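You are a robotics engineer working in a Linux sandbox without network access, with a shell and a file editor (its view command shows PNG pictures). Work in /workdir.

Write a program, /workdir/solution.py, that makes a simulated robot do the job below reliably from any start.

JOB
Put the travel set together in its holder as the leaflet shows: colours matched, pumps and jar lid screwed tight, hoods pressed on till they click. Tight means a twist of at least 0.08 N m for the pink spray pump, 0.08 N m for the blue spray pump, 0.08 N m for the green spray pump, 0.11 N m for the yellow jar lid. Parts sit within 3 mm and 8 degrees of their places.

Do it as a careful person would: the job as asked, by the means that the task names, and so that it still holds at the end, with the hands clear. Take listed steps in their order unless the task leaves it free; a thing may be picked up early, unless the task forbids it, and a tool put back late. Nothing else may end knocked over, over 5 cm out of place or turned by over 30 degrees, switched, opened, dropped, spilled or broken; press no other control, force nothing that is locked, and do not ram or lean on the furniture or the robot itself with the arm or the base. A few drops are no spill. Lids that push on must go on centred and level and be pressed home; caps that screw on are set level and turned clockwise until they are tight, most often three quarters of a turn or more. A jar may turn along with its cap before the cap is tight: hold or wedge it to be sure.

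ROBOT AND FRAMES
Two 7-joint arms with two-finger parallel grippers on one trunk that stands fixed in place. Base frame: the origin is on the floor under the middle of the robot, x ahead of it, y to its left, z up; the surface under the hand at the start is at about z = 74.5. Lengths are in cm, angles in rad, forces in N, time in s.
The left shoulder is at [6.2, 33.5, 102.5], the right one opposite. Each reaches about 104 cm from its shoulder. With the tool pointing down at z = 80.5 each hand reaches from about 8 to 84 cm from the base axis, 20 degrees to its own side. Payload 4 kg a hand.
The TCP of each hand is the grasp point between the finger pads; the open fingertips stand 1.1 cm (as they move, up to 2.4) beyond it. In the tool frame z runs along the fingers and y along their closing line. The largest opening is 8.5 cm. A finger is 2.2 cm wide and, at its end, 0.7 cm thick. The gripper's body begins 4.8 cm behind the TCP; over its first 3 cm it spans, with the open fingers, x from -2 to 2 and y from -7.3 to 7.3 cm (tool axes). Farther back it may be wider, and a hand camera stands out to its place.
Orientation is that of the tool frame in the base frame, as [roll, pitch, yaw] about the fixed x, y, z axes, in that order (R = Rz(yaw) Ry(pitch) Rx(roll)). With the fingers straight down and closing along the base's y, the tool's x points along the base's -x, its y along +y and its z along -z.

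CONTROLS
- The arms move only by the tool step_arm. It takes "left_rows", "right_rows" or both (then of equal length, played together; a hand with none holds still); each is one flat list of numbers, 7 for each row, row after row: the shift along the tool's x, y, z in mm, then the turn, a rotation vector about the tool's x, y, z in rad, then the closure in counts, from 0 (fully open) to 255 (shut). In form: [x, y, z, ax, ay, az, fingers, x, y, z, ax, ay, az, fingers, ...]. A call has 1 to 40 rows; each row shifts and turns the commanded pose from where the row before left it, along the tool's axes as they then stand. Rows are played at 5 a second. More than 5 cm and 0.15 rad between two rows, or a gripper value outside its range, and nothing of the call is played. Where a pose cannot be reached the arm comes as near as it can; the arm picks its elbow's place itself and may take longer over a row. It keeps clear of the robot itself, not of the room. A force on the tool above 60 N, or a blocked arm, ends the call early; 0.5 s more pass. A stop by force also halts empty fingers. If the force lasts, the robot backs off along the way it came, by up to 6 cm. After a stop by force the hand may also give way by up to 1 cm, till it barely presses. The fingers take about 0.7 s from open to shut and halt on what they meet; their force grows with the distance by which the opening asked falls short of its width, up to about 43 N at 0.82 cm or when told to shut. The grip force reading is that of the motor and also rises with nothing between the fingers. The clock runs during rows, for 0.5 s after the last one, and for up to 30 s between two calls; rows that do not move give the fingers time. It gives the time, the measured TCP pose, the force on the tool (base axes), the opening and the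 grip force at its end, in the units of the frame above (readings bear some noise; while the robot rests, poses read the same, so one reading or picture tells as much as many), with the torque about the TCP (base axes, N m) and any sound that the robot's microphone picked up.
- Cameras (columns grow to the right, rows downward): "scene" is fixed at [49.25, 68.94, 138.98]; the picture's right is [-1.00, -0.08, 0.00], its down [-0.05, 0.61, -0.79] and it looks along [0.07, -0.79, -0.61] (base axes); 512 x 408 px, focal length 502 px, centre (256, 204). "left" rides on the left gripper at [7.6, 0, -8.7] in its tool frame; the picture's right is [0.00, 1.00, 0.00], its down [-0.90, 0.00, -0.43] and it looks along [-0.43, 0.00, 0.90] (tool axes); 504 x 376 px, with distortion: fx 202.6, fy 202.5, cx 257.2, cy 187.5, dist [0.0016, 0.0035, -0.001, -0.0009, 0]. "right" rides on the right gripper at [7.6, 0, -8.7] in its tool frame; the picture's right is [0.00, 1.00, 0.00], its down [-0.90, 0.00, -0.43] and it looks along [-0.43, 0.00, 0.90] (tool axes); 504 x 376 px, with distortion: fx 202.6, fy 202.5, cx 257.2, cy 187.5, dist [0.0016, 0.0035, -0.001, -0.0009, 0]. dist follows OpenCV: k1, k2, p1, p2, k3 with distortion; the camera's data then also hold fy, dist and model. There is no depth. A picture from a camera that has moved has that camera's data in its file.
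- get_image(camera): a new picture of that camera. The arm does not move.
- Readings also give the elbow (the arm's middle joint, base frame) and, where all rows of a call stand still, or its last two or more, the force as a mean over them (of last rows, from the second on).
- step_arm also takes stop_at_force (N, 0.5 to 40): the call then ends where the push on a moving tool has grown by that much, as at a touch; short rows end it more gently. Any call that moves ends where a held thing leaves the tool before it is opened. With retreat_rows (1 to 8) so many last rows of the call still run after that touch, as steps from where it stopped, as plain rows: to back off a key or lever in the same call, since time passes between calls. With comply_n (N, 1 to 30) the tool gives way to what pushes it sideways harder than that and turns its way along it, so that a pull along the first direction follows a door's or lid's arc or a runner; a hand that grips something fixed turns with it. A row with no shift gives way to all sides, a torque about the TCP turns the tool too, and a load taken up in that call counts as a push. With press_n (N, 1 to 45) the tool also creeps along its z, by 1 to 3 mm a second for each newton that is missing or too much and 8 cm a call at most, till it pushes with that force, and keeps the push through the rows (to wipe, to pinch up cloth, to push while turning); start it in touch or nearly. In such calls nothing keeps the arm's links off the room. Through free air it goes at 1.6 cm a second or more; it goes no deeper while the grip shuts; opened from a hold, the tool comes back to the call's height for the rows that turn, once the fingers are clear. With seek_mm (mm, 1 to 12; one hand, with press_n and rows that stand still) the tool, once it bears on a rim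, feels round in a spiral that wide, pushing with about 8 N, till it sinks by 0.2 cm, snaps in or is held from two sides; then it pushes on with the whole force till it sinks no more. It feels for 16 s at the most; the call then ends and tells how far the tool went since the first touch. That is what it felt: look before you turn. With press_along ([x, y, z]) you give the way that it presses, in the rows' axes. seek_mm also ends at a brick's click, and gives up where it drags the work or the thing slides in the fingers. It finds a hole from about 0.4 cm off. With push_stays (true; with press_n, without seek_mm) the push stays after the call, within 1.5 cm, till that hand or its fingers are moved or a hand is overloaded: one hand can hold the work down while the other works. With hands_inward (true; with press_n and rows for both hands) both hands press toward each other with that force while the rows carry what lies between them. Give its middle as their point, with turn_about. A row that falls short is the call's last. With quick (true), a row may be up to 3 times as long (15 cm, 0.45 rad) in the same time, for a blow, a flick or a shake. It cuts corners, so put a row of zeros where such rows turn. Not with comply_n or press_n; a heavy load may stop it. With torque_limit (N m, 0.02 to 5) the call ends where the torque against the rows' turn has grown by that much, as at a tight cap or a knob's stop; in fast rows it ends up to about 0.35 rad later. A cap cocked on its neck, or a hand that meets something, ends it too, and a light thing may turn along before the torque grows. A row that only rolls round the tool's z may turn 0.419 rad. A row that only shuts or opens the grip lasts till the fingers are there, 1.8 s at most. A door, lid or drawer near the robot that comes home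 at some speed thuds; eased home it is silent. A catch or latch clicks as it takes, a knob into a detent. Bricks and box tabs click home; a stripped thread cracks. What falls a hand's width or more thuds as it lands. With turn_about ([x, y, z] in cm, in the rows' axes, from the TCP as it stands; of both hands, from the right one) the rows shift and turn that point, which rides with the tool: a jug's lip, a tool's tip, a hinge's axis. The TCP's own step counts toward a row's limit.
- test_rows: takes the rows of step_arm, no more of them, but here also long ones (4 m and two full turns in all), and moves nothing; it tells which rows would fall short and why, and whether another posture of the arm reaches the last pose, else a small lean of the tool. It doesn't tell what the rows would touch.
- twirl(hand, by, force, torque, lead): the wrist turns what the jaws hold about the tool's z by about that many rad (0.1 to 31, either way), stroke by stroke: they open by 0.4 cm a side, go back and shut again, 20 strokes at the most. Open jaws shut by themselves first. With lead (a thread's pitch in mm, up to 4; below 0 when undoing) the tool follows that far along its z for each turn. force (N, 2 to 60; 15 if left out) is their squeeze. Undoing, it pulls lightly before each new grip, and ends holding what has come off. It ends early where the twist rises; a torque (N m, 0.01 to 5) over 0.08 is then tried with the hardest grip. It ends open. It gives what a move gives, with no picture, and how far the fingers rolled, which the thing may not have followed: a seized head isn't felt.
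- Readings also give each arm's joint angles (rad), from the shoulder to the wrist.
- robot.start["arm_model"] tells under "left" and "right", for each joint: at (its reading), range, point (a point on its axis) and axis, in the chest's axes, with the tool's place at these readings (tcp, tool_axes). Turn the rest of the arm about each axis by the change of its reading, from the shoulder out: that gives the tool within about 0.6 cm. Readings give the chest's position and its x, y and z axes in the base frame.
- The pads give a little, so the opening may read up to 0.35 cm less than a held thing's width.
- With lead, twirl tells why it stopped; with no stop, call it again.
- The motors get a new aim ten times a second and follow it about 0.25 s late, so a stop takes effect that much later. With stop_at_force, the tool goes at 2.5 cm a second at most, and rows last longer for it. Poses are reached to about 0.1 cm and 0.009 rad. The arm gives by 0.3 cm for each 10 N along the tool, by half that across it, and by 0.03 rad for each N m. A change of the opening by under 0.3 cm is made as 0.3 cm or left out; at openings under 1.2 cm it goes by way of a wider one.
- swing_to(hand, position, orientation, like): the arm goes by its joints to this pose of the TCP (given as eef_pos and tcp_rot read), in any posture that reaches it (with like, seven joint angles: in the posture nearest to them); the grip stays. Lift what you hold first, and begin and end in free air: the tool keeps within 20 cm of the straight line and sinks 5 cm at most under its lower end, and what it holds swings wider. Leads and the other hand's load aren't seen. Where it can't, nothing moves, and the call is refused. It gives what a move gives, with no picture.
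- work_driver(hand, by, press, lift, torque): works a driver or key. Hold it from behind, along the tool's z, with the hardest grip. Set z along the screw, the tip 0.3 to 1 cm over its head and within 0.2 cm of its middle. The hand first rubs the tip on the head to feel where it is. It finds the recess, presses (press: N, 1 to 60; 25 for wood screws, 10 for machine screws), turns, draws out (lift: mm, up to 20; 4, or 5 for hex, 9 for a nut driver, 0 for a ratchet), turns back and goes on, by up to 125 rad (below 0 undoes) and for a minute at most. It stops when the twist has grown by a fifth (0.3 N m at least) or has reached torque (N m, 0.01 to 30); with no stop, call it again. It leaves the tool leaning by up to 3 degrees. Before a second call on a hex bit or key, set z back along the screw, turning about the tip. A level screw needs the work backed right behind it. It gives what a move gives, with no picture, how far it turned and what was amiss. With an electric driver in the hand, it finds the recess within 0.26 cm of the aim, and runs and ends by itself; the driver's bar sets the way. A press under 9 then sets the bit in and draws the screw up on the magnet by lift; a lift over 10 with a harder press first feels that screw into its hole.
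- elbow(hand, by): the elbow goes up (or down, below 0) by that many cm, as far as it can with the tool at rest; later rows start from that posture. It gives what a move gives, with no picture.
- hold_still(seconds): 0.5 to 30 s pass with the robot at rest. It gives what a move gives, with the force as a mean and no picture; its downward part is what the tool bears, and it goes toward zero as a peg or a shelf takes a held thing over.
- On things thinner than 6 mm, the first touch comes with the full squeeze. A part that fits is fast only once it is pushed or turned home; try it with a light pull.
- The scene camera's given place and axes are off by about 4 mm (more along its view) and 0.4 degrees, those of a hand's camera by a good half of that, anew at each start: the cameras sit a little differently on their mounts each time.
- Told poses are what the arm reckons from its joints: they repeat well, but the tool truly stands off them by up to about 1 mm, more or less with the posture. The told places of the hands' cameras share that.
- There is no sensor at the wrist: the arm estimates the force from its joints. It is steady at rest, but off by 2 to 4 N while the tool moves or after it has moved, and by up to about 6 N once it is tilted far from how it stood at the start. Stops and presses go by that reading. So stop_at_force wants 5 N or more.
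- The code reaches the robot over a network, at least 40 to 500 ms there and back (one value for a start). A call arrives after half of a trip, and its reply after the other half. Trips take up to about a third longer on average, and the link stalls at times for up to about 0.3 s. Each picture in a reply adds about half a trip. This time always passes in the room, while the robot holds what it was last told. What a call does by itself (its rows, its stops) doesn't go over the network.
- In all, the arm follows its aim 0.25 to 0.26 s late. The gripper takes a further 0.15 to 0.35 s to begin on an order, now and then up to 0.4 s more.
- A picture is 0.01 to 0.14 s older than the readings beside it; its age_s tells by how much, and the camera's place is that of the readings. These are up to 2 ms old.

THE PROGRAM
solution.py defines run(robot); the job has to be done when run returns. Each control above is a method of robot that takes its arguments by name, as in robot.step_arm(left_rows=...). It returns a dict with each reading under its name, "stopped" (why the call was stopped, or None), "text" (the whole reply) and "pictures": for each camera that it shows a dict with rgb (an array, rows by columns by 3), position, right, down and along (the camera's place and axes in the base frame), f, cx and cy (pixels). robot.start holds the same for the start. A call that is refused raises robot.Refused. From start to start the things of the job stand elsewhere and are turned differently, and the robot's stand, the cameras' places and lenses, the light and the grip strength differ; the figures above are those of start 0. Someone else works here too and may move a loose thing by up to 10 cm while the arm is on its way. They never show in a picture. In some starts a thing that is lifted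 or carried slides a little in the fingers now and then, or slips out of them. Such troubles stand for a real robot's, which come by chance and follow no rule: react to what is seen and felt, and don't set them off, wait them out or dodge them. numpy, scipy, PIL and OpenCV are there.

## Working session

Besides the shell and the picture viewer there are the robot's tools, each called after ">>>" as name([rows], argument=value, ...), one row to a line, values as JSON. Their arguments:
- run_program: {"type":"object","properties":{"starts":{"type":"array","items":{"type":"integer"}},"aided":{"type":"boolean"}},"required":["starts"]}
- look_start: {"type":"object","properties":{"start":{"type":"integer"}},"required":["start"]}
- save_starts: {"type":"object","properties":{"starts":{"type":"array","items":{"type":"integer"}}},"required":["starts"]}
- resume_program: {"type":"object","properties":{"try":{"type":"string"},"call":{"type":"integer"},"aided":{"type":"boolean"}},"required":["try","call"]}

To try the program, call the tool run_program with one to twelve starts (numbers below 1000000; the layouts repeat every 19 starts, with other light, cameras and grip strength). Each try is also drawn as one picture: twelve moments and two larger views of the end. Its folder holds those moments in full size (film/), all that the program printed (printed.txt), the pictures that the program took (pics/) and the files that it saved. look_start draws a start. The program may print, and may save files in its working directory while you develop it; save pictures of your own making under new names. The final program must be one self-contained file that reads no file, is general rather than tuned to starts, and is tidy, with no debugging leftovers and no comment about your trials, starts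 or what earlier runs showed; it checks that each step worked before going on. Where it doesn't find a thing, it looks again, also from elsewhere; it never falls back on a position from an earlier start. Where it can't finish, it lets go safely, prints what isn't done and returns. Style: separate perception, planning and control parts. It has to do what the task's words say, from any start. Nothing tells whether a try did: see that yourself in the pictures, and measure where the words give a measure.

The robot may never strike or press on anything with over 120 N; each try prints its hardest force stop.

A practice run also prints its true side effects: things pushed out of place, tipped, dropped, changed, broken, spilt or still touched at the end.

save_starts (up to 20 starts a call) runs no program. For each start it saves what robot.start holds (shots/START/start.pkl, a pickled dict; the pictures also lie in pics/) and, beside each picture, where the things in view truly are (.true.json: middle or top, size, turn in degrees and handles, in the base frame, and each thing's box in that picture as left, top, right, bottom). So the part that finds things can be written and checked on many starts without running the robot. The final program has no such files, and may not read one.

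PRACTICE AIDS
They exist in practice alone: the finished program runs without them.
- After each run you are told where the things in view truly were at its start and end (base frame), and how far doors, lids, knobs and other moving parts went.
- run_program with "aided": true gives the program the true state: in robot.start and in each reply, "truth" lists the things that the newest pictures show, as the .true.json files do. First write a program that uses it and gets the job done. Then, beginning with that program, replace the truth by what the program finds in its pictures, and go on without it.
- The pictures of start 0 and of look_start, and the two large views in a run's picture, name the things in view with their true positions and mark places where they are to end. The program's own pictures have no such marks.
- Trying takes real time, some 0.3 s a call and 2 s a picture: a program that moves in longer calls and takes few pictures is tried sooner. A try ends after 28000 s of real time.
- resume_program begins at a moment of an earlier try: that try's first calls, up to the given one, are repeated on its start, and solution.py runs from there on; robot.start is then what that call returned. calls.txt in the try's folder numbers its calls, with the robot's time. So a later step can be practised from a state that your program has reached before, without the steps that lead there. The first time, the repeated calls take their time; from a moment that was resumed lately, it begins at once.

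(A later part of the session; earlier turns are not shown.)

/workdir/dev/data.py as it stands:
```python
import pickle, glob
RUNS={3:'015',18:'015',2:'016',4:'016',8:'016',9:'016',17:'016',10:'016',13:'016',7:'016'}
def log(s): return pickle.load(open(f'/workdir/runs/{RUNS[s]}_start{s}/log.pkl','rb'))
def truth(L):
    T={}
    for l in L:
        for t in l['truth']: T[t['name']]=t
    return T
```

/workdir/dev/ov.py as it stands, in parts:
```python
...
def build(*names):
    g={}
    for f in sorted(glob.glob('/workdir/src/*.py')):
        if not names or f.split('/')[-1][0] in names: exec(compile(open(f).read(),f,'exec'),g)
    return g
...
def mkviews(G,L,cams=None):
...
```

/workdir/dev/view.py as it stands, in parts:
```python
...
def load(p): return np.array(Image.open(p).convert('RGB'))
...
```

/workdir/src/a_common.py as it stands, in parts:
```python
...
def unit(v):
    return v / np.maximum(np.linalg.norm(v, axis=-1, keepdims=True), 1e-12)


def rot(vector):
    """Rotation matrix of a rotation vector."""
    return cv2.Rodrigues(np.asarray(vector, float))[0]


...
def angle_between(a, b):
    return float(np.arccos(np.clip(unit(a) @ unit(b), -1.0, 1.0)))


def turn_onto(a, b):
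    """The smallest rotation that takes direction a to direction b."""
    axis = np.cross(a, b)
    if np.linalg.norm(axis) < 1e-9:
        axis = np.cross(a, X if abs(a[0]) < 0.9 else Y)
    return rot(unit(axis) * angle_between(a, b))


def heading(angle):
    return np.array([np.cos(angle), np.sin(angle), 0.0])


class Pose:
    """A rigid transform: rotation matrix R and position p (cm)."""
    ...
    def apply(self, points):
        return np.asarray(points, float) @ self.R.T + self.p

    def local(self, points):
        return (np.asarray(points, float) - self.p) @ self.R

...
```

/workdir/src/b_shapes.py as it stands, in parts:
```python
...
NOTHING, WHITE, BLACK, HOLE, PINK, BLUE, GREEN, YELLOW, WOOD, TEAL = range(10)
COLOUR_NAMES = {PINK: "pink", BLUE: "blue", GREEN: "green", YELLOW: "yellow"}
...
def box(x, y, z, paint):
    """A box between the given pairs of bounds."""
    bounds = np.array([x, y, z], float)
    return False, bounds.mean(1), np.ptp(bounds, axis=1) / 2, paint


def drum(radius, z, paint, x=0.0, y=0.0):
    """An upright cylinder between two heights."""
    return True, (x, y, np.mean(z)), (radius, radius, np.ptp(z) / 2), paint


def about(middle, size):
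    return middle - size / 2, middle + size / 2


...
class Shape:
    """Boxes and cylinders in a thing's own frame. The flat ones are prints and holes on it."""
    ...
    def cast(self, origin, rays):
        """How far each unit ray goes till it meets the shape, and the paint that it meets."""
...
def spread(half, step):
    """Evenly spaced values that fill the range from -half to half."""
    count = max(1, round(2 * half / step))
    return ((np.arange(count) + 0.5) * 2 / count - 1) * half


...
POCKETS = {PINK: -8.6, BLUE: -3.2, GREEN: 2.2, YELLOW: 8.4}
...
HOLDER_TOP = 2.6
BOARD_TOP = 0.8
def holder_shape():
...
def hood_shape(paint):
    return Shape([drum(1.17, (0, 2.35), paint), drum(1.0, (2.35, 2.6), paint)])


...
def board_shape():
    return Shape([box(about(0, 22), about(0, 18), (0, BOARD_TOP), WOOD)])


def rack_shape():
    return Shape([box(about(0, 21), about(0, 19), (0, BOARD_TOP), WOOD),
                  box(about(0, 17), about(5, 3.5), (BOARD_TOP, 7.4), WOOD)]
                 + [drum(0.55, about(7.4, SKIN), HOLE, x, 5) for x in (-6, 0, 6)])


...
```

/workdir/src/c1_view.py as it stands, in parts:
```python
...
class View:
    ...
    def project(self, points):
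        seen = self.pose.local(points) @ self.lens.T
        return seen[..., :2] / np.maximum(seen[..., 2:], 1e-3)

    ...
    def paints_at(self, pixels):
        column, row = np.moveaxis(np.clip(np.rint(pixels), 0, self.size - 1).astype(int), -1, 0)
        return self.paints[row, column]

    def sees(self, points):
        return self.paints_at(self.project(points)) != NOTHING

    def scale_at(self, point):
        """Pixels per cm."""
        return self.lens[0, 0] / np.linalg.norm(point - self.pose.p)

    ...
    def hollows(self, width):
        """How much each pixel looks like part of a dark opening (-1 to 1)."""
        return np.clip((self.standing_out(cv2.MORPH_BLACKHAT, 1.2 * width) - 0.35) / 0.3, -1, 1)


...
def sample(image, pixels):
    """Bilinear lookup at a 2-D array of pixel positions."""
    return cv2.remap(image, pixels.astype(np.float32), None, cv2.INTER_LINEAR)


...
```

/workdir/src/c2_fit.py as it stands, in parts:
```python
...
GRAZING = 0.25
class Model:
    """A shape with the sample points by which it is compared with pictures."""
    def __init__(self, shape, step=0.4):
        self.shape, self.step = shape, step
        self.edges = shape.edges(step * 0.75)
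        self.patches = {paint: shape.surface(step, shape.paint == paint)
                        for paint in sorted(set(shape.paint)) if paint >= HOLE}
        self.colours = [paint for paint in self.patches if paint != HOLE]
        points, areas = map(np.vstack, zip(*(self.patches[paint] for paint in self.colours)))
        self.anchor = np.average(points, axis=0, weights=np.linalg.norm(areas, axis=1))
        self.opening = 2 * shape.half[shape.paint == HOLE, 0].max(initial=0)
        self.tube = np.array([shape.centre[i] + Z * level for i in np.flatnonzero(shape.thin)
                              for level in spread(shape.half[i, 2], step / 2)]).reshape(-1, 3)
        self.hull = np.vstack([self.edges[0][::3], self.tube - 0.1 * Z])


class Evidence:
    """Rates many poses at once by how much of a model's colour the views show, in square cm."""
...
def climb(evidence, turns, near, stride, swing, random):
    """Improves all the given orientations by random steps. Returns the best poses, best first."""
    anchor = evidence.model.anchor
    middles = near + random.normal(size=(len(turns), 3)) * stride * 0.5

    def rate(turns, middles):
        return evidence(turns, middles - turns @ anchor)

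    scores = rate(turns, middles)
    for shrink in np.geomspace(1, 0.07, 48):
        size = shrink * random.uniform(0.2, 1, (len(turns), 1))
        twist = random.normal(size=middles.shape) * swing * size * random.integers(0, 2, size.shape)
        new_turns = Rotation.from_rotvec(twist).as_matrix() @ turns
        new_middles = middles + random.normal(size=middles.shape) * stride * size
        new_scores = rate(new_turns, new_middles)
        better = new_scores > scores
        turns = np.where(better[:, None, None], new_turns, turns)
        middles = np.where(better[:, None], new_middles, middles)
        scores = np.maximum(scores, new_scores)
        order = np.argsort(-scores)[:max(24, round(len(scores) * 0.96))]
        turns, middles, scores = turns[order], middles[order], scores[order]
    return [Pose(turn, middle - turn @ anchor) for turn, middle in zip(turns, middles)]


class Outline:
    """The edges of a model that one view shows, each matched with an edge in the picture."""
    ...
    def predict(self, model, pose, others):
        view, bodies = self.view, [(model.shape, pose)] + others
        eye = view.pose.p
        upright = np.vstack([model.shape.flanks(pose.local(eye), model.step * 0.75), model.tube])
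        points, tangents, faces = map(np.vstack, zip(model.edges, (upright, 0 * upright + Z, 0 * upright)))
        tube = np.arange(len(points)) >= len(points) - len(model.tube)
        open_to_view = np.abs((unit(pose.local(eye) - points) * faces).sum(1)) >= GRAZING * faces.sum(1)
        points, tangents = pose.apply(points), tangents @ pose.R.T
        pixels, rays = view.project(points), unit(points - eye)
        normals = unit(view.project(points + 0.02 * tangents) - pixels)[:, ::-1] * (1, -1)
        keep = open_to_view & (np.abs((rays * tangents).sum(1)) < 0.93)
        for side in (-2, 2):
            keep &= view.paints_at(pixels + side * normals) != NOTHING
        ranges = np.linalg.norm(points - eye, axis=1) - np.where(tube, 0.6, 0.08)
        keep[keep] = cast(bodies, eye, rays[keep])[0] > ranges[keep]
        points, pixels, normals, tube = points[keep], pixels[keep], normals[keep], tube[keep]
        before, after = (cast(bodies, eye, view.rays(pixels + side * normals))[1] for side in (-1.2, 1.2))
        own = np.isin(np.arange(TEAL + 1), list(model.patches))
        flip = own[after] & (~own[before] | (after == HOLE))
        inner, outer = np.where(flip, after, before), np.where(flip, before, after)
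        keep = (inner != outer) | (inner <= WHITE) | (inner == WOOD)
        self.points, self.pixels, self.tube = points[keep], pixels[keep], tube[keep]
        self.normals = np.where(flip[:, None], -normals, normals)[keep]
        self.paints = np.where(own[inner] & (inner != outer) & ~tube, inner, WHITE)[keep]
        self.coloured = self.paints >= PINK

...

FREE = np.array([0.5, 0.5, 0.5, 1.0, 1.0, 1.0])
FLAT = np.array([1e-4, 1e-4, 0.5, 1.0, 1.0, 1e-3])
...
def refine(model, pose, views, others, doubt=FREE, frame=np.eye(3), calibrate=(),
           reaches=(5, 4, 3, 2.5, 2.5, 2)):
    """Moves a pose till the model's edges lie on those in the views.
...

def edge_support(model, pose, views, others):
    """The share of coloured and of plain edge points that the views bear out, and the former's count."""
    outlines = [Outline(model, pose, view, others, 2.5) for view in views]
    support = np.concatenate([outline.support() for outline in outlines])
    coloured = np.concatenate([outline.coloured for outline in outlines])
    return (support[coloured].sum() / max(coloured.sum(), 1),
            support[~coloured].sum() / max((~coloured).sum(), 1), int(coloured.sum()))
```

View /workdir/tmp/a.png

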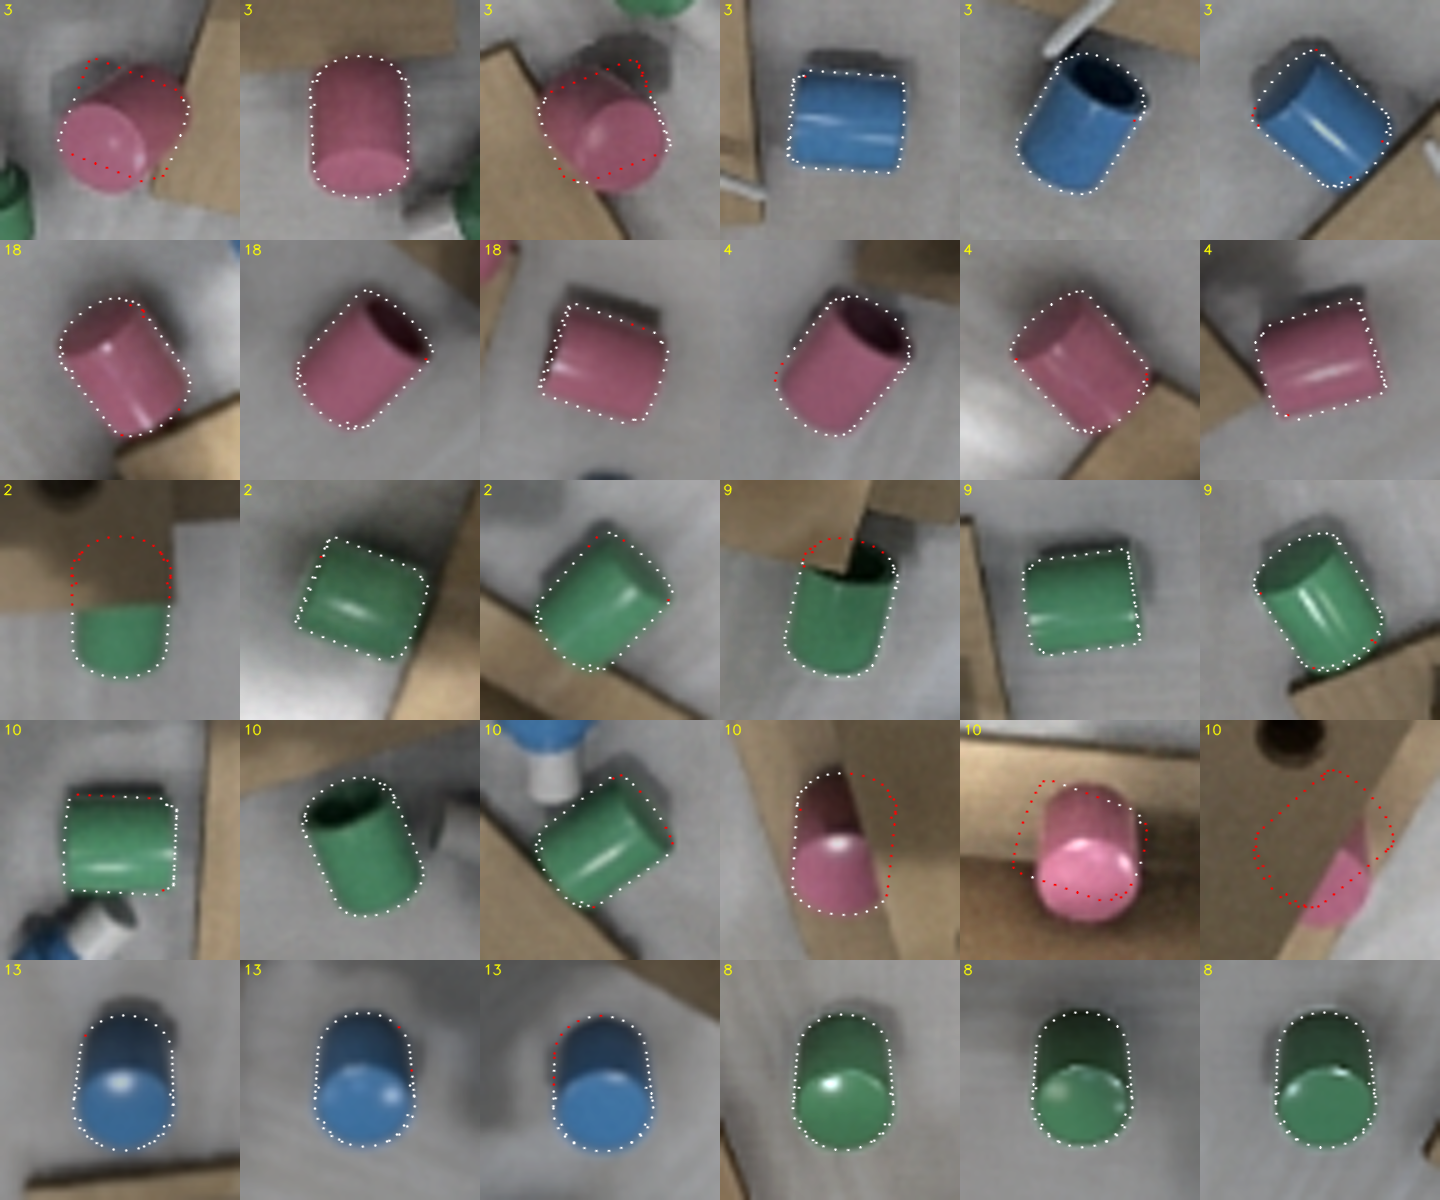

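```bash
cd /workdir
python3 - <<'E'
p='/workdir/src/b_shapes.py'; s=open(p).read()
s=s.replace("return Shape([drum(1.17, (0, 2.35), paint), drum(1.0, (2.35, 2.6), paint)])","return Shape([drum(1.17, (0, 2.58), paint)])")
open(p,'w').write(s)
p='/workdir/src/c2_fit.py'; s=open(p).read()
a=s.index("        keep = (inner != outer) |"); b=s.index("        self.coloured = ")
s=s[:a]+'''        self.points, self.pixels, self.tube = points, pixels, tube
        self.normals = np.where(flip[:, None], -normals, normals)
        self.paints = np.where(own[inner] & (inner != outer) & ~tube, inner, WHITE)
'''+s[b:]
s=s.replace("max(24, round(len(scores) * 0.96))","max(40, round(len(scores) * 0.97))")
s=s.replace("FREE = np.array","FREE = np.array")
a=s.index("def edge_support")
s=s[:a]+'''def edge_support(model, pose, views, others):
    """The shares of coloured and of plain edge points that the views bear out, and the former's count."""
    outlines = [Outline(model, pose, view, others, 2.5) for view in views]
    support = np.concatenate([outline.support() for outline in outlines])
    coloured = np.concatenate([outline.coloured for outline in outlines])
    return (support[coloured].sum() / (coloured.sum() + 5),
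            support[~coloured].sum() / ((~coloured).sum() + 5), int(coloured.sum()))


def end_brightness(model, pose, views, others, top):
    """How bright one end of a cap looks beside the rest of it; None if no view shows that end."""
    points, areas = model.patches[model.colours[0]]
    on_end = (areas[:, 2] * (1 if top else -1) > 0) & (np.hypot(*points[:, :2].T) < 0.8 * model.shape.half[0, 0])
    points, normals, ratios = pose.apply(points), unit(areas) @ pose.R.T, []
    for view in views:
        rays = points - view.pose.p
        seen = ((-unit(rays) * normals).sum(1) > 0.3) & view.sees(points)
        seen &= cast(others, view.pose.p, unit(rays))[0] > np.linalg.norm(rays, axis=1)
        if (seen & on_end).sum() > 0.4 * on_end.sum():
            light = sample(view.rgb, view.project(points)[None])[0].mean(1)
            ratios.append(np.percentile(light[seen & on_end], 20) / np.percentile(light[seen], 80))
    return float(np.mean(ratios)) if ratios else None
'''
open(p,'w').write(s)
E
cat > src/c3_scene.py <<'E'
# ======================================================================== perception: the scene

TABLE_HEIGHT = 74.5
GRID_STEP = 0.5
GRID = np.stack(np.meshgrid(np.arange(12, 85, GRID_STEP), np.arange(-75, 75, GRID_STEP), indexing="ij"), -1)
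LEAFLET_LEAN, LEAFLET_WIDTH, LEAFLET_LENGTH = np.radians(36), 42.0, 33.0
TOWEL_HEIGHT = 6.5

LEVEL_TURNS = np.array([rot(Z * a) for a in spread(np.pi, 0.07)])
RESTING_TURNS = np.array([rot(Z * a) @ rot(Y * tip) for a in spread(np.pi, 0.2)
                          for tip in (0, 0, 1.2, np.pi / 2, np.pi / 2, 1.95, np.pi)])


@dataclass(eq=False)
class Thing:
    """Something on the table. Its pose is None while it is not known where it is."""

    name: str
    kind: str
    paint: int
    model: Model
    pose: Pose = None
    rating: float = 0.0
    last_seen: np.ndarray = None
    seat: "Thing" = None

    @property
    def is_part(self):
        return self.kind not in ("holder", "board")

    @property
    def is_square(self):
        return self.kind in ("bottle", "jar")

    @property
    def centre(self):
        return self.pose.apply(self.model.anchor)

    def flipped(self, pose):
        """The pose with the two ends of the coloured portion exchanged."""
        turn = rot(X * np.pi)
        return pose @ Pose(turn, self.model.anchor - turn @ self.model.anchor)


def make_things():
    things = [Thing("holder", "holder", BLUE, Model(holder_shape())),
              Thing("pump rack", "board", WOOD, Model(rack_shape(), 1.0)),
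              Thing("bottle board", "board", WOOD, Model(board_shape(), 1.0))]
    things[0].model.anchor = np.array([POCKETS[BLUE], -2.8, HOLDER_TOP])
    kinds = [("bottle", bottle_shape, (PINK, BLUE, GREEN)), ("jar", jar_shape, (YELLOW,)),
             ("pump", pump_shape, (PINK, BLUE, GREEN)), ("hood", hood_shape, (PINK, BLUE, GREEN)),
             ("lid", lid_shape, (YELLOW,))]
    return things + [Thing(f"{COLOUR_NAMES[paint]} {kind}", kind, paint, Model(shape(paint)))
                     for kind, shape, paints in kinds for paint in paints]


def plan_votes(views, maps, height):
    """The mean of per-view maps over a level plane, where the views see it."""
    points = np.dstack([GRID, np.full(GRID.shape[:2], height)])
    total, count = 0.0, 0.7
    for view, values in zip(views, maps):
        pixels = view.project(points)
        total = total + sample(values.astype(np.float32), pixels)
        count = count + (view.paints_at(pixels) != NOTHING)
    return total / count


def feature_points(views):
    """Points in space whose looks match between two views."""
    sift, matcher, points = cv2.SIFT_create(800), cv2.BFMatcher(), [np.empty((0, 3))]
    found = [(view,) + sift.detectAndCompute(view.rgb, (view.paints != NOTHING).view(np.uint8))
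             for view in views]
    for (a, a_keys, a_looks), (b, b_keys, b_looks) in itertools.combinations(found, 2):
        if min(len(a_keys), len(b_keys)) < 2:
            continue
        pairs = [(a_keys[m.queryIdx].pt, b_keys[m.trainIdx].pt)
                 for m, second in matcher.knnMatch(a_looks, b_looks, k=2) if m.distance < 0.9 * second.distance]
        pairs = np.reshape(pairs, (-1, 2, 2))
        first, second, base = a.rays(pairs[:, 0]), b.rays(pairs[:, 1]), b.pose.p - a.pose.p
        across = np.cross(first, second)
        ranges = (np.cross(base, second) * across).sum(1) / np.maximum((across ** 2).sum(1), 1e-9)
        good = (np.abs(unit(across) @ base) < 0.4) & (np.linalg.norm(across, axis=1) > 0.15) & (ranges > 8)
        points.append((a.pose.p + ranges[:, None] * first)[good])
    return np.vstack(points)


def find_leaflet(views, table):
    """The leaning card behind the things, as a (shape, pose) pair, or None."""
    points = feature_points(views)
    points = points[(points[:, 2] > table + 3) & (points[:, 2] < table + 28) & (points[:, 0] > 50)]
    best, chosen = 0.0, np.zeros(len(points), bool)
    for yaw in spread(1.1, 0.01) if len(points) else ():
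        feet = points @ heading(yaw) - (points[:, 2] - table) * np.tan(LEAFLET_LEAN)
        close = np.abs(feet[:, None] - feet) < 0.5
        if close.sum(1).max() > chosen.sum():
            best, chosen = yaw, close[close.sum(1).argmax()]
    if chosen.sum() < 12:
        return None
    turn = rot(Z * best) @ rot(Y * LEAFLET_LEAN)
    depth, side, _ = ((points[chosen] - table * Z) @ turn).T
    first, last = np.percentile(side, (2, 98))
    width = max(last - first, 2 * LEAFLET_WIDTH - (last - first))
    card = Shape([box((0, 3), about((first + last) / 2, width), (-2, LEAFLET_LENGTH), WHITE)])
    return card, Pose(turn, table * Z + heading(best) * np.median(depth) / np.cos(LEAFLET_LEAN))


def find_towel(views, table):
    """Columns that fill the space in which all views see the towel's colour, or None."""
    maps, heights, filled = [view.paints == TEAL for view in views], 0, True
    for level in np.arange(0.5, TOWEL_HEIGHT):
        filled = filled & (plan_votes(views, maps, table + level) > 0.5)
        heights = heights + filled
    heights = cv2.resize(heights.astype(np.float32), None, fx=0.2, fy=0.2, interpolation=cv2.INTER_AREA)
    columns = [drum(1.5, (0, heights[i, j]), TEAL, *(GRID[0, 0] + GRID_STEP * (5 * np.array([i, j]) + 2)))
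               for i, j in np.argwhere(heights > 1)]
    return (Shape(columns), Pose(p=table * Z)) if columns else None


class Scene:
    """What is known of the things on the table, kept up to date from the hands' views."""

    FOUND = 0.85

    def __init__(self):
        self.things = make_things()
        self.holder = self.things[0]
        self.table = TABLE_HEIGHT
        self.leaflet = self.towel = None
        self.random = np.random.default_rng(0)

    def part(self, kind, paint):
        return next(thing for thing in self.things if (thing.kind, thing.paint) == (kind, paint))

    def bodies(self, *without):
        known = [(t.model.shape, t.pose) for t in self.things if t.pose is not None and t not in without]
        return known + ([self.leaflet] if self.leaflet else [])

    def ground_at(self, point):
        """The height of the table or of the board at this place."""
        for thing in self.things:
            if thing.kind == "board" and thing.pose is not None:
                if np.all(np.abs(thing.pose.local(point)[:2]) < thing.model.shape.high[:2]):
                    return self.table + BOARD_TOP
        return self.table

    def lose(self, thing):
        if thing.pose is not None:
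            thing.last_seen, thing.pose = thing.centre, None

    def views_of(self, point, views, most=6):
        showing = [view for view in views if view.sees(point)]
        return sorted(showing, key=lambda view: -view.scale_at(point))[:most]

    def rate(self, thing, pose, views):
        """How well the views bear out a pose: about 1.5 for a right one, under 1 for a wrong one."""
        coloured, plain, _ = edge_support(thing.model, pose, views, self.bodies(thing))
        return coloured + plain

    def seeds(self, thing, views):
        """Places where the views show the thing's colour and nothing known accounts for it."""
        cues, peaks = [(thing.paint, (1.3, 2.2, 3.2, 5.5, 6.3), 0.4)], []
        if thing.kind == "jar":
            cues.append((HOLE, (4.3, 5.1), 0.8))
        elif not thing.is_part:
            cues = [(WOOD, (BOARD_TOP,), 5.0) if thing.kind == "board" else (BLUE, (HOLDER_TOP,), 0.4)]
        for paint, heights, blur in cues:
            maps = [self.unexplained(view, paint, thing) for view in views]
            votes = np.array([cv2.GaussianBlur(plan_votes(views, maps, self.table + height), (0, 0), blur / GRID_STEP)
                              for height in heights])
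            best = votes.max(0)
            tops = np.argwhere((best >= cv2.dilate(best, np.ones((9, 9)))) & (best > 0.1))
            for i, j in sorted(tops, key=lambda top: -best[tuple(top)])[:5]:
                height = heights[votes[:, i, j].argmax()] - 1.8 * (paint == HOLE)
                peaks.append(np.append(GRID[i, j], self.table + height))
        return peaks

    def unexplained(self, view, paint, thing):
        if paint == HOLE:
            marked = (view.hollows(thing.model.opening * view.scale_at(view.pose.p * (1, 1, 0) + self.table * Z)) > 0)
            marked &= view.paints != NOTHING
        else:
            marked = view.paints == paint
        pixels = np.argwhere(marked)[:, ::-1]
        bodies = [body for body in self.bodies(thing) if paint in body[0].paint and body is not self.leaflet]
        for shift in ((0, 0), (2, 0), (-2, 0), (0, 2), (0, -2)) if bodies else ():
            taken = cast(bodies, view.pose.p, view.rays(pixels + shift))[1] == paint
            marked[pixels[taken, 1], pixels[taken, 0]] = False
            pixels = pixels[~taken]
        if self.leaflet:
            depths = cast([self.leaflet], view.pose.p, view.rays(pixels))[0]
            on_card = view.pose.p[2] + np.minimum(depths, 999) * view.rays(pixels)[:, 2] > self.table + 2
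            marked[pixels[on_card, 1], pixels[on_card, 0]] = False
        return marked

    def search(self, thing, views, near):
        """The best (rating, pose) of a thing near a place."""
        model, others, views = thing.model, self.bodies(thing), self.views_of(near, views)
        if not views:
            return 0.0, None
        evidence = Evidence(model, views, others, near, model.shape.radius + 3, self.table)
        if thing.is_part:
            poses = climb(evidence, RESTING_TURNS, near, 1.2, 0.35, self.random)
        else:
            near = np.append(near[:2], self.table + model.anchor[2])
            poses = climb(evidence, LEVEL_TURNS, near, (X + Y) * model.step * 3, Z * 0.1, self.random)
        distinct = []
        for pose in poses:
            column = 2 if thing.is_part else 0
            if len(distinct) < 3 and all(p.R[:, column] @ pose.R[:, column] < 0.94 for p in distinct):
                distinct.append(pose)
        if thing.is_square:
            distinct.append(thing.flipped(distinct[0]))
        results = [self.polish(thing, pose, views) for pose in distinct]
        areas = evidence(np.array([pose.R for _, pose in results]), np.array([pose.p for _, pose in results]))
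        shares = np.clip(areas / model.visible_area, -1, 1.2)
        return max(((rating + 0.5 * (share - 0.8), pose) for (rating, pose), share in zip(results, shares)),
                   key=lambda result: result[0])

    def polish(self, thing, pose, views):
        """Refines a pose; a thing that seems to rest squarely on its ground is taken to do so."""
        model, others = thing.model, self.bodies(thing)
        pose = refine(model, pose, views, others, FREE if thing.is_part else FLAT)
        rating, settled = self.rate(thing, pose, views), self.settled(thing, pose)
        if settled is not None:
            settled = refine(model, settled, views, others, FLAT, reaches=(3, 2.5, 2))
            settled_rating = self.rate(thing, settled, views)
            if settled_rating > rating - 0.12:
                return max(rating, settled_rating), settled
        return rating, pose

    def settled(self, thing, pose):
        """The nearest pose that lies or stands squarely on the ground, if one is near."""
        if not thing.is_part:
            return None
        anchor, shape = thing.model.anchor, thing.model.shape
        up = pose.R[2]
        if thing.is_square or abs(up[2]) > 0.7:
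            level = np.sign(up) * (np.abs(up) == np.abs(up).max())
        else:
            level = unit(up * (1, 1, 0))
        turn, centre = pose.R @ turn_onto(level, up), pose.apply(anchor)
        below = {1: anchor[2] - shape.low[2], -1: shape.high[2] - anchor[2], 0: shape.high[0]}[round(level[2])]
        height = self.ground_at(centre) + below
        if angle_between(level, up) > 0.25 or abs(centre[2] - height) > 0.35:
            return None
        return Pose(turn, np.append(centre[:2], height) - turn @ anchor)

    def find(self, things, views):
        """Looks for lost things in the views. Of rivals for one spot the best rated gets it."""
        for paint in dict.fromkeys(thing.paint for thing in things):
            lost = [thing for thing in things if thing.paint == paint and thing.pose is None]
            options = [(*self.search(thing, views, seed), thing, seed)
                       for thing in lost for seed in self.seeds(thing, views)]
            while options:
                rating, pose, thing, _ = max(options, key=lambda option: option[0])
                if rating < self.FOUND:
                    break
                thing.pose, thing.rating = pose, rating
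                reach = thing.model.shape.radius + 3
                options = [(*self.search(other, views, seed), other, seed)
                           if np.linalg.norm(seed - thing.centre) < reach else (score, found, other, seed)
                           for score, found, other, seed in options if other is not thing]

    def take_stock(self, views):
        """Finds everything from views of the whole table."""
        self.leaflet, self.towel = find_leaflet(views, self.table), find_towel(views, self.table)
        self.find([thing for thing in self.things if not thing.is_part], views)
        self.find([thing for thing in self.things if thing.is_part], views)

    def calibrate(self, views):
        """Corrects the cameras' told poses so that their views of the holder agree."""
        cameras = list(dict.fromkeys(view.camera for view in views))
        self.holder.pose = refine(self.holder.model, self.holder.pose, views, self.bodies(self.holder), FLAT,
                                  calibrate=cameras, reaches=(6, 5, 4, 3, 3, 2.5, 2, 2))
E
python3 - <<'E'
p='/workdir/src/c2_fit.py'; s=open(p).read()
s=s.replace('''        self.opening =''','''        slant = unit(np.array([0.5, 0.3, 1.0]))
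        self.visible_area = sum(np.maximum(areas @ slant - GRAZING * np.linalg.norm(areas, axis=1), 0).sum()
                                for _, areas in self.patches.values())
        self.opening =''')
open(p,'w').write(s)
E
cat > /tmp/sc.py <<'E'
import sys,time; sys.path.insert(0,'dev')
from data import *; from view import *
from ov import *
G=build('a','b','c'); globals().update(G)
np.set_printoptions(suppress=True,linewidth=200,precision=1)
CAL=pickle.load(open('tmp/cal.pkl','rb'))
def tname(T,t): return next(n for n in T if n.split()[-1]==t.name.split()[-1] and (not t.is_part or n.split()[0]==t.name.split()[0]))
def err(T,t):
    if t.pose is None: return t.name+' LOST'
    tt=T[tname(T,t)]; e=np.linalg.norm(t.pose.apply(t.model.shape.middle)-tt['centre'])*10
    a=np.degrees(angle_between(t.pose.axis,Z))-tt['tilt']
    if t.kind in('hood','lid'): a=min(abs(a),abs(180-a-2*tt['tilt']))
    if not t.is_part: a=(np.degrees(t.pose.yaw)-tt['yaw']+180)%360-180; a=(a+90)%180-90 if 'bottle' in t.name else a
    return f"{t.name[0]}{t.name.split()[-1][:3]} {e:.0f}/{abs(a):.0f}/{t.rating:.2f}"+(' ***' if e>6 or abs(a)>12 else '')
if __name__=='__main__':
  print([(t.name,round(t.model.visible_area,1)) for t in make_things()])
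  for s in RUNS:
    L=log(s); T=truth(L); V,cams=mkviews(G,L[:8])
    for h in cams: cams[h].correction=Pose(*CAL[s,h])
    S=Scene(); t0=time.time(); S.take_stock(V)
    lf=T['travel set leaflet']
    if S.leaflet:
        sh,P=S.leaflet; tl=P.local(lf['centre']); print(s,'leaflet',np.degrees(P.yaw).round(),lf['yaw']+90,tl,sh.low[1].round(1),sh.high[1].round(1),end=' ')
    else: print(s,'NO LEAFLET',end=' ')
    print('towel',len(S.towel[0].half) if S.towel else None,round(time.time()-t0,1))
    print('   ',' | '.join(err(T,t) for t in S.things))
E
python3 /tmp/sc.py
```

```text
[('holder', np.float64(38.7)), ('pump rack', np.float64(260.1)), ('bottle board', np.float64(245.9)), ('pink bottle', np.float64(2.1)), ('blue bottle', np.float64(2.1)), ('green bottle', np.float64(2.1)), ('yellow jar', np.float64(4.6)), ('pink pump', np.float64(3.8)), ('blue pump', np.float64(3.8)), ('green pump', np.float64(3.8)), ('pink hood', np.float64(3.7)), ('blue hood', np.float64(3.7)), ('green hood', np.float64(3.7)), ('yellow lid', np.float64(9.2))]
3 leaflet -6.0 -7.0 [ 1.1  2.9 17.2] -28.4 32.3 towel 62 25.5
    hhol 1/0/1.62 | prac 1/0/1.08 | bboa 1/0/1.27 | pbot 0/0/1.23 | blue bottle LOST | gbot 1/0/0.94 | yjar 1/2/1.26 | ppum 0/0/1.71 | bpum 1/0/1.66 | gpum 1/0/1.30 | phoo 0/1/1.78 | bhoo 1/0/1.43 | ghoo 1/0/1.49 | ylid 0/1/1.78
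18 leaflet -3.0 -1.0 [  1.  -18.9  17.2] -43.0 28.1 towel 19 29.4
    hhol 2/0/1.48 | prac 2/0/1.12 | bboa 1/0/1.47 | pbot 1/0/1.30 | bbot 2/0/1.63 | gbot 2/0/1.15 | yjar 2/0/1.27 | ppum 3/3/1.26 | bpum 3/0/1.43 | gpum 2/0/1.45 | phoo 1/1/1.61 | bhoo 1/0/1.34 | ghoo 1/0/1.52 | ylid 2/2/1.71
2 leaflet 7.0 11.0 [  2.3 -12.4  18.1] -36.2 26.4 towel 65 29.6
    hhol 2/0/1.60 | prac 2/0/1.04 | bboa 1/0/1.61 | pbot 1/0/1.61 | bbot 1/0/1.08 | gbot 1/0/1.17 | yjar 1/0/1.52 | ppum 1/0/1.20 | bpum 2/0/1.40 | gpum 2/5/1.29 | phoo 2/0/1.53 | bhoo 1/0/1.54 | ghoo 2/0/1.49 | ylid 1/1/1.70
4 leaflet -0.0 0.0 [ 1.2 -7.6 17.3] -31.0 22.2 towel 60 22.7
    hhol 2/0/1.69 | prac 1/0/1.01 | bboa 1/0/1.29 | pbot 1/0/1.64 | bbot 0/0/1.42 | gbot 1/0/1.68 | yjar 1/0/1.31 | ppum 2/0/1.19 | bpum 1/0/1.40 | gpum 1/0/1.46 | phoo 1/0/1.59 | bhoo 1/0/1.59 | ghoo 1/0/1.43 | ylid 2/7/1.20
8 leaflet 9.0 -1.0 [  0.2 -28.6  16.6] -52.0 9.6 towel 57 31.9
    hhol 1/0/1.56 | prac 2/0/1.22 | bboa 1/0/1.62 | pbot 1/0/1.60 | bbot 1/0/1.54 | gbot 1/0/1.14 | yjar 1/0/1.45 | ppum 1/0/1.31 | bpum 3/0/1.11 | gpum 2/0/1.37 | phoo 2/0/1.56 | bhoo 2/0/1.51 | ghoo 2/0/1.53 | ylid 1/0/1.72
9 NO LEAFLET towel 32 23.7
    hhol 0/0/1.65 | pump rack LOST | bboa 1/0/1.75 | pbot 0/0/1.25 | bbot 1/0/1.67 | gbot 2/0/1.65 | yjar 2/0/1.09 | ppum 1/0/1.62 | bpum 2/2/1.54 | gpum 2/2/1.61 | phoo 2/3/1.60 | bhoo 2/1/1.64 | ghoo 3/1/1.06 | ylid 1/0/1.76
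17 leaflet -15.0 -15.0 [ 1.  18.8 17.2] -4.2 48.4 towel 61 25.1
    hhol 2/0/1.64 | prac 3/0/1.15 | bboa 1/0/1.36 | pbot 0/0/1.32 | bbot 1/0/0.86 | gbot 1/0/1.23 | yjar 1/2/1.34 | ppum 1/0/1.48 | bpum 2/1/1.29 | gpum 1/0/1.37 | phoo 1/0/1.59 | bhoo 8/89/1.06 *** | ghoo 1/0/1.46 | ylid 1/0/1.74
10 NO LEAFLET towel 43 22.5
    hhol 1/0/1.56 | prac 1/0/0.91 | bboa 1/0/1.37 | pbot 1/0/1.35 | bbot 2/0/0.89 | gbot 1/0/1.35 | yjar 1/0/1.09 | ppum 2/0/1.22 | bpum 2/0/1.24 | gpum 1/2/1.27 | phoo 4/10/0.96 | bhoo 1/0/1.57 | ghoo 2/1/1.37 | ylid 2/0/1.65
13 leaflet 14.0 13.0 [  1.1 -29.4  17.2] -52.2 3.4 towel 61 27.1
    hhol 1/0/1.59 | prac 1/0/1.14 | bboa 0/0/1.48 | pbot 1/0/1.09 | bbot 1/0/1.25 | gbot 1/0/1.16 | yjar 2/1/1.22 | ppum 1/0/1.43 | bpum 2/0/1.38 | gpum 1/0/1.10 | phoo 2/0/1.54 | blue hood LOST | ghoo 1/0/1.37 | ylid 1/0/1.69
7 leaflet 20.0 21.0 [  1.2 -41.9  17.3] -65.1 -6.5 towel 57 22.1
    hhol 0/0/1.63 | prac 4/0/1.24 | bboa 1/0/1.51 | pbot 1/0/1.38 | bbot 0/0/1.44 | gbot 0/0/1.17 | yjar 1/1/1.48 | ppum 2/2/1.31 | bpum 2/0/1.32 | gpum 1/0/1.64 | phoo 2/0/1.72 | bhoo 2/0/1.50 | ghoo 1/0/1.45 | ylid 1/0/1.83
```

```bash
cd /workdir
cp /tmp/sc.py /tmp/loc.py /tmp/dims.py dev/; tail -n 32 dev/e6.py; echo ------; tail -n 28 dev/e7.py; tail -n 22 runs/014_start0/printed.txt | cut -c1-220; grep -h -i "would\|reach" runs/*/printed.txt | cut -c1-300 | sort | uniq | head -8
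```

```text
START=0
def ex(r): return {k[:30]:str(v)[:60] for k,v in r.items() if not k.startswith(('left_','right_','chest')) and k not in('text','truth','pictures','clock','stopped') and 'joints allow' not in k and v is not None} or ''
def run(robot):
    L,R=arms(robot)
    print(R.pose.p)
    R.grip(3.8); R.line(R.pose.shifted(12*Z)); R.pic('tight')
    u=heading(np.radians(-79)); c=np.array([46.6,-27.1,75.7])
    th=np.radians(45); Rg=leanR(u,Z,th)
    tip=c+Z*(-0.95+0.78)+u*(0.78-0.4)
    G=Pose(Rg,tip-Rg[:,2]*tipz(2.4))
    R.travel(G.shifted(14*Z),zmin=97); R.pic('pre'); R.line(G.shifted(4*Z)); R.pic('pre'); R.line(G,step=1.5)
    R.show(R.grip(0),'grip'); R.tru('green hood',tag='grip')
    R.line(G.shifted(18*Z)); R.tru('green hood',tag='lift')
    off=G.local(c)
    R2=leanR(-Z,heading(np.radians(-160)),th)
    top=np.array([53.8,-11.0,85.75])
    tgt=lambda dz: Pose(R2,top+Z*dz-R2@off)
    R.travel(tgt(8),zmin=95); R.line(tgt(2.2)); R.tru('green hood','green spray',tag='over')
    R.show(R.line(tgt(-1.5),step=0.2,stop_at_force=6),'in'); R.tru('green hood','green spray',tag='in')
    R.grip(3.6); R.tru('green hood','green spray',tag='rel')
    P=R.pose; R.line(P.shifted(-4*P.axis)); R.line(R.pose.shifted(6*Z))
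    R.travel(D(-6,top+9*Z)); R.grip(0); R.tru('green hood','green spray',tag='top')
    R.show(R.line(D(-6,top+1.5*Z),step=0.5,stop_at_force=6),'touch'); R.tru('green hood','green spray')
    for f in [4,8,12,16,20,26,32,40]:
        r=R.call('step_arm',right_rows=[0,0,0,0,0,0,255]*4,press_n=f); R.show(r,'press %d'%f); R.tru('green hood',r=r)
    R.line(R.pose.shifted(8*Z)); R.tru('green hood','green spray',tag='done'); R.pic('s','scene')
    save()
------
START=0
def ex(r): return [k[:17] for k,v in r.items() if not k.startswith(('left_','right_','chest')) and k not in('text','truth','pictures','clock','stopped') and 'joints allow' not in k and v is not None] or ''
def ya(r):
    T={t['name']:t for t in r['truth']}
    try: return 'h %d j %d l %d z %.1f'%(T['travel set holder']['yaw'],T['yellow travel jar']['yaw'],T['yellow jar lid']['yaw'],T['yellow jar lid']['centre'][2])
    except KeyError: return '?'
def run(robot):
    L,R=arms(robot)
    j=np.array([53.23,-17.17,79.3]); L.pic()
    # free-air false stops with the other arm
    for lim in [0.15,0.2,0.25,0.3]:
        n=0
        for k in range(4):
            r=R.call('step_arm',right_rows=[0,0,0,0,0,0.1,0]*15,torque_limit=lim); n+=bool(r['stopped'])
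            R.line(D(-6+20*k,[40+k,-40,100-k]))
        print(lim,'false',n)
    for i in range(9):
        zs=[L.pose.p[2]]
        L.grip(0); zs.append(L.pose.p[2])
        L.call('step_arm',left_rows=[0,0,0,0,0,0,255]*3,press_n=12); zs.append(L.pose.p[2])
        r=L.call('step_arm',left_rows=[0,0,0,0,0,0.07,255]*20,press_n=12,torque_limit=0.35); zs.append(L.pose.p[2])
        s='%d yaw %.0f %s F %s Tz %s %s'%(i,np.degrees(L.pose.yaw),ya(r),L.get('force')[2],L.get('torque')[2],ex(r))
        L.call('hold_still',seconds=0.5); s+=' F2 %s'%L.get('force')[2]
        L.grip(5.2); zs.append(L.pose.p[2]); z=81.6-0.04*i; L.line(D(-56,[j[0],j[1],z]))
        print(s,np.round(zs,2))
    L.line(L.pose.shifted(10*Z)); L.tru('lid','yellow travel',tag='end')
    save()
0.15 false 2
0.2 false 0
0.25 false 0
0.3 false 0
0 yaw -136 h -96 j 174 l 82 z 79.5 F 11.7 Tz 0.07  F2 11.2 [81.58 81.58 81.56 81.48 81.48]
1 yaw -136 h -96 j 174 l 3 z 79.4 F 12.2 Tz 0.02  F2 12.2 [80.73 80.77 80.75 80.68 80.69]
2 yaw -82 h -96 j 174 l -23 z 79.4 F 0.5 Tz 0.06 ['stopped in row 8 '] F2 0.0 [80.56 80.66 80.65 80.66 80.66]
3 yaw -136 h -96 j 174 l -103 z 79.3 F 10.4 Tz 0.14  F2 10.7 [81.48 81.49 81.49 81.42 81.41]
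4 yaw -113 h -96 j 176 l -159 z 79.3 F 1.2 Tz 0.01 ['stopped in row 16'] F2 0.8 [80.59 80.72 80.71 80.67 80.67]
5 yaw -136 h -96 j 174 l 120 z 79.2 F 12.2 Tz 0.1  F2 12.1 [81.47 81.46 81.44 81.37 81.37]
6 yaw -66 h -96 j 174 l 109 z 79.2 F 1.5 Tz 0.09 ['stopped in row 4 '] F2 0.8 [80.46 80.65 80.65 80.66 80.66]
7 yaw -136 h -96 j 174 l 30 z 79.1 F 12.3 Tz -0.08  F2 12.7 [81.4  81.37 81.37 81.3  81.3 ]
8 yaw -65 h -96 j 174 l 23 z 79.1 F 1.7 Tz 0.04 ['stopped in row 3 '] F2 1.3 [80.43 80.65 80.65 80.65 80.64]
   T yellow travel jar [53.3, -17.3, 77.1] 174.0 0
   T yellow jar lid [53.3, -17.3, 79.1] 23.0 0
156.19 hold -96 bot -97 pump -127 rel -30 z 80.9 t 205.2 p [53.75, -10.98, 84.77] F [0.5, -1.0, 11.6] Tz -0.16 gap 2.49 gf 43.4 {'right hand out of reach, approached as f': 'row 1 (row 1: joint 7 at its end (1 is at the shoulder); short by 0.0 cm and 0.035 rad)'}
156.19 hold -96 bot -97 pump -127 rel -30 z 80.9 t 206.1 p [53.75, -10.98, 84.77] F [0.7, -0.9, 11.9] Tz -0.17 gap 2.49 gf 43.3 {'right hand out of reach, approached as f': 'row 1 (row 1: joint 7 at its end (1 is at the shoulder); short by 0.0 cm and 0.035 rad)'}
156.19 hold -96 bot -97 pump -127 rel -30 z 80.9 t 207.0 p [53.75, -10.98, 84.77] F [0.7, -1.1, 12.4] Tz -0.17 gap 2.49 gf 43.2 {'right hand out of reach, approached as f': 'row 1 (row 1: joint 7 at its end (1 is at the shoulder); short by 0.0 cm and 0.035 rad)'}
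156.19 hold -96 bot -97 pump -127 rel -30 z 80.9 t 207.8 p [53.75, -10.97, 84.77] F [0.8, -1.2, 12.6] Tz -0.17 gap 2.49 gf 42.7 {'right hand out of reach, approached as f': 'row 1 (row 1: joint 7 at its end (1 is at the shoulder); short by 0.0 cm and 0.035 rad)'}
156.19 hold -96 bot -97 pump -127 rel -30 z 80.9 t 208.7 p [53.75, -10.97, 84.77] F [0.7, -1.0, 12.1] Tz -0.17 gap 2.49 gf 42.7 {'right hand out of reach, approached as f': 'row 1 (row 1: joint 7 at its end (1 is at the shoulder); short by 0.0 cm and 0.035 rad)'}
156.19 hold -96 bot -97 pump -127 rel -30 z 80.9 t 209.6 p [53.75, -10.97, 84.77] F [0.9, -1.1, 12.4] Tz -0.17 gap 2.49 gf 42.5 {'right hand out of reach, approached as f': 'row 1 (row 1: joint 7 at its end (1 is at the shoulder); short by 0.0 cm and 0.035 rad)'}
156.19 hold -96 bot -97 pump -127 rel -30 z 80.9 t 210.5 p [53.75, -10.97, 84.77] F [0.8, -0.7, 11.4] Tz -0.17 gap 2.49 gf 42.8 {'right hand out of reach, approached as f': 'row 1 (row 1: joint 7 at its end (1 is at the shoulder); short by 0.0 cm and 0.035 rad)'}
156.19 hold -96 bot -97 pump -127 rel -30 z 80.9 t 211.4 p [53.75, -10.97, 84.77] F [0.9, -0.8, 11.5] Tz -0.18 gap 2.49 gf 43.0 {'right hand out of reach, approached as f': 'row 1 (row 1: joint 7 at its end (1 is at the shoulder); short by 0.0 cm and 0.035 rad)'}
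```

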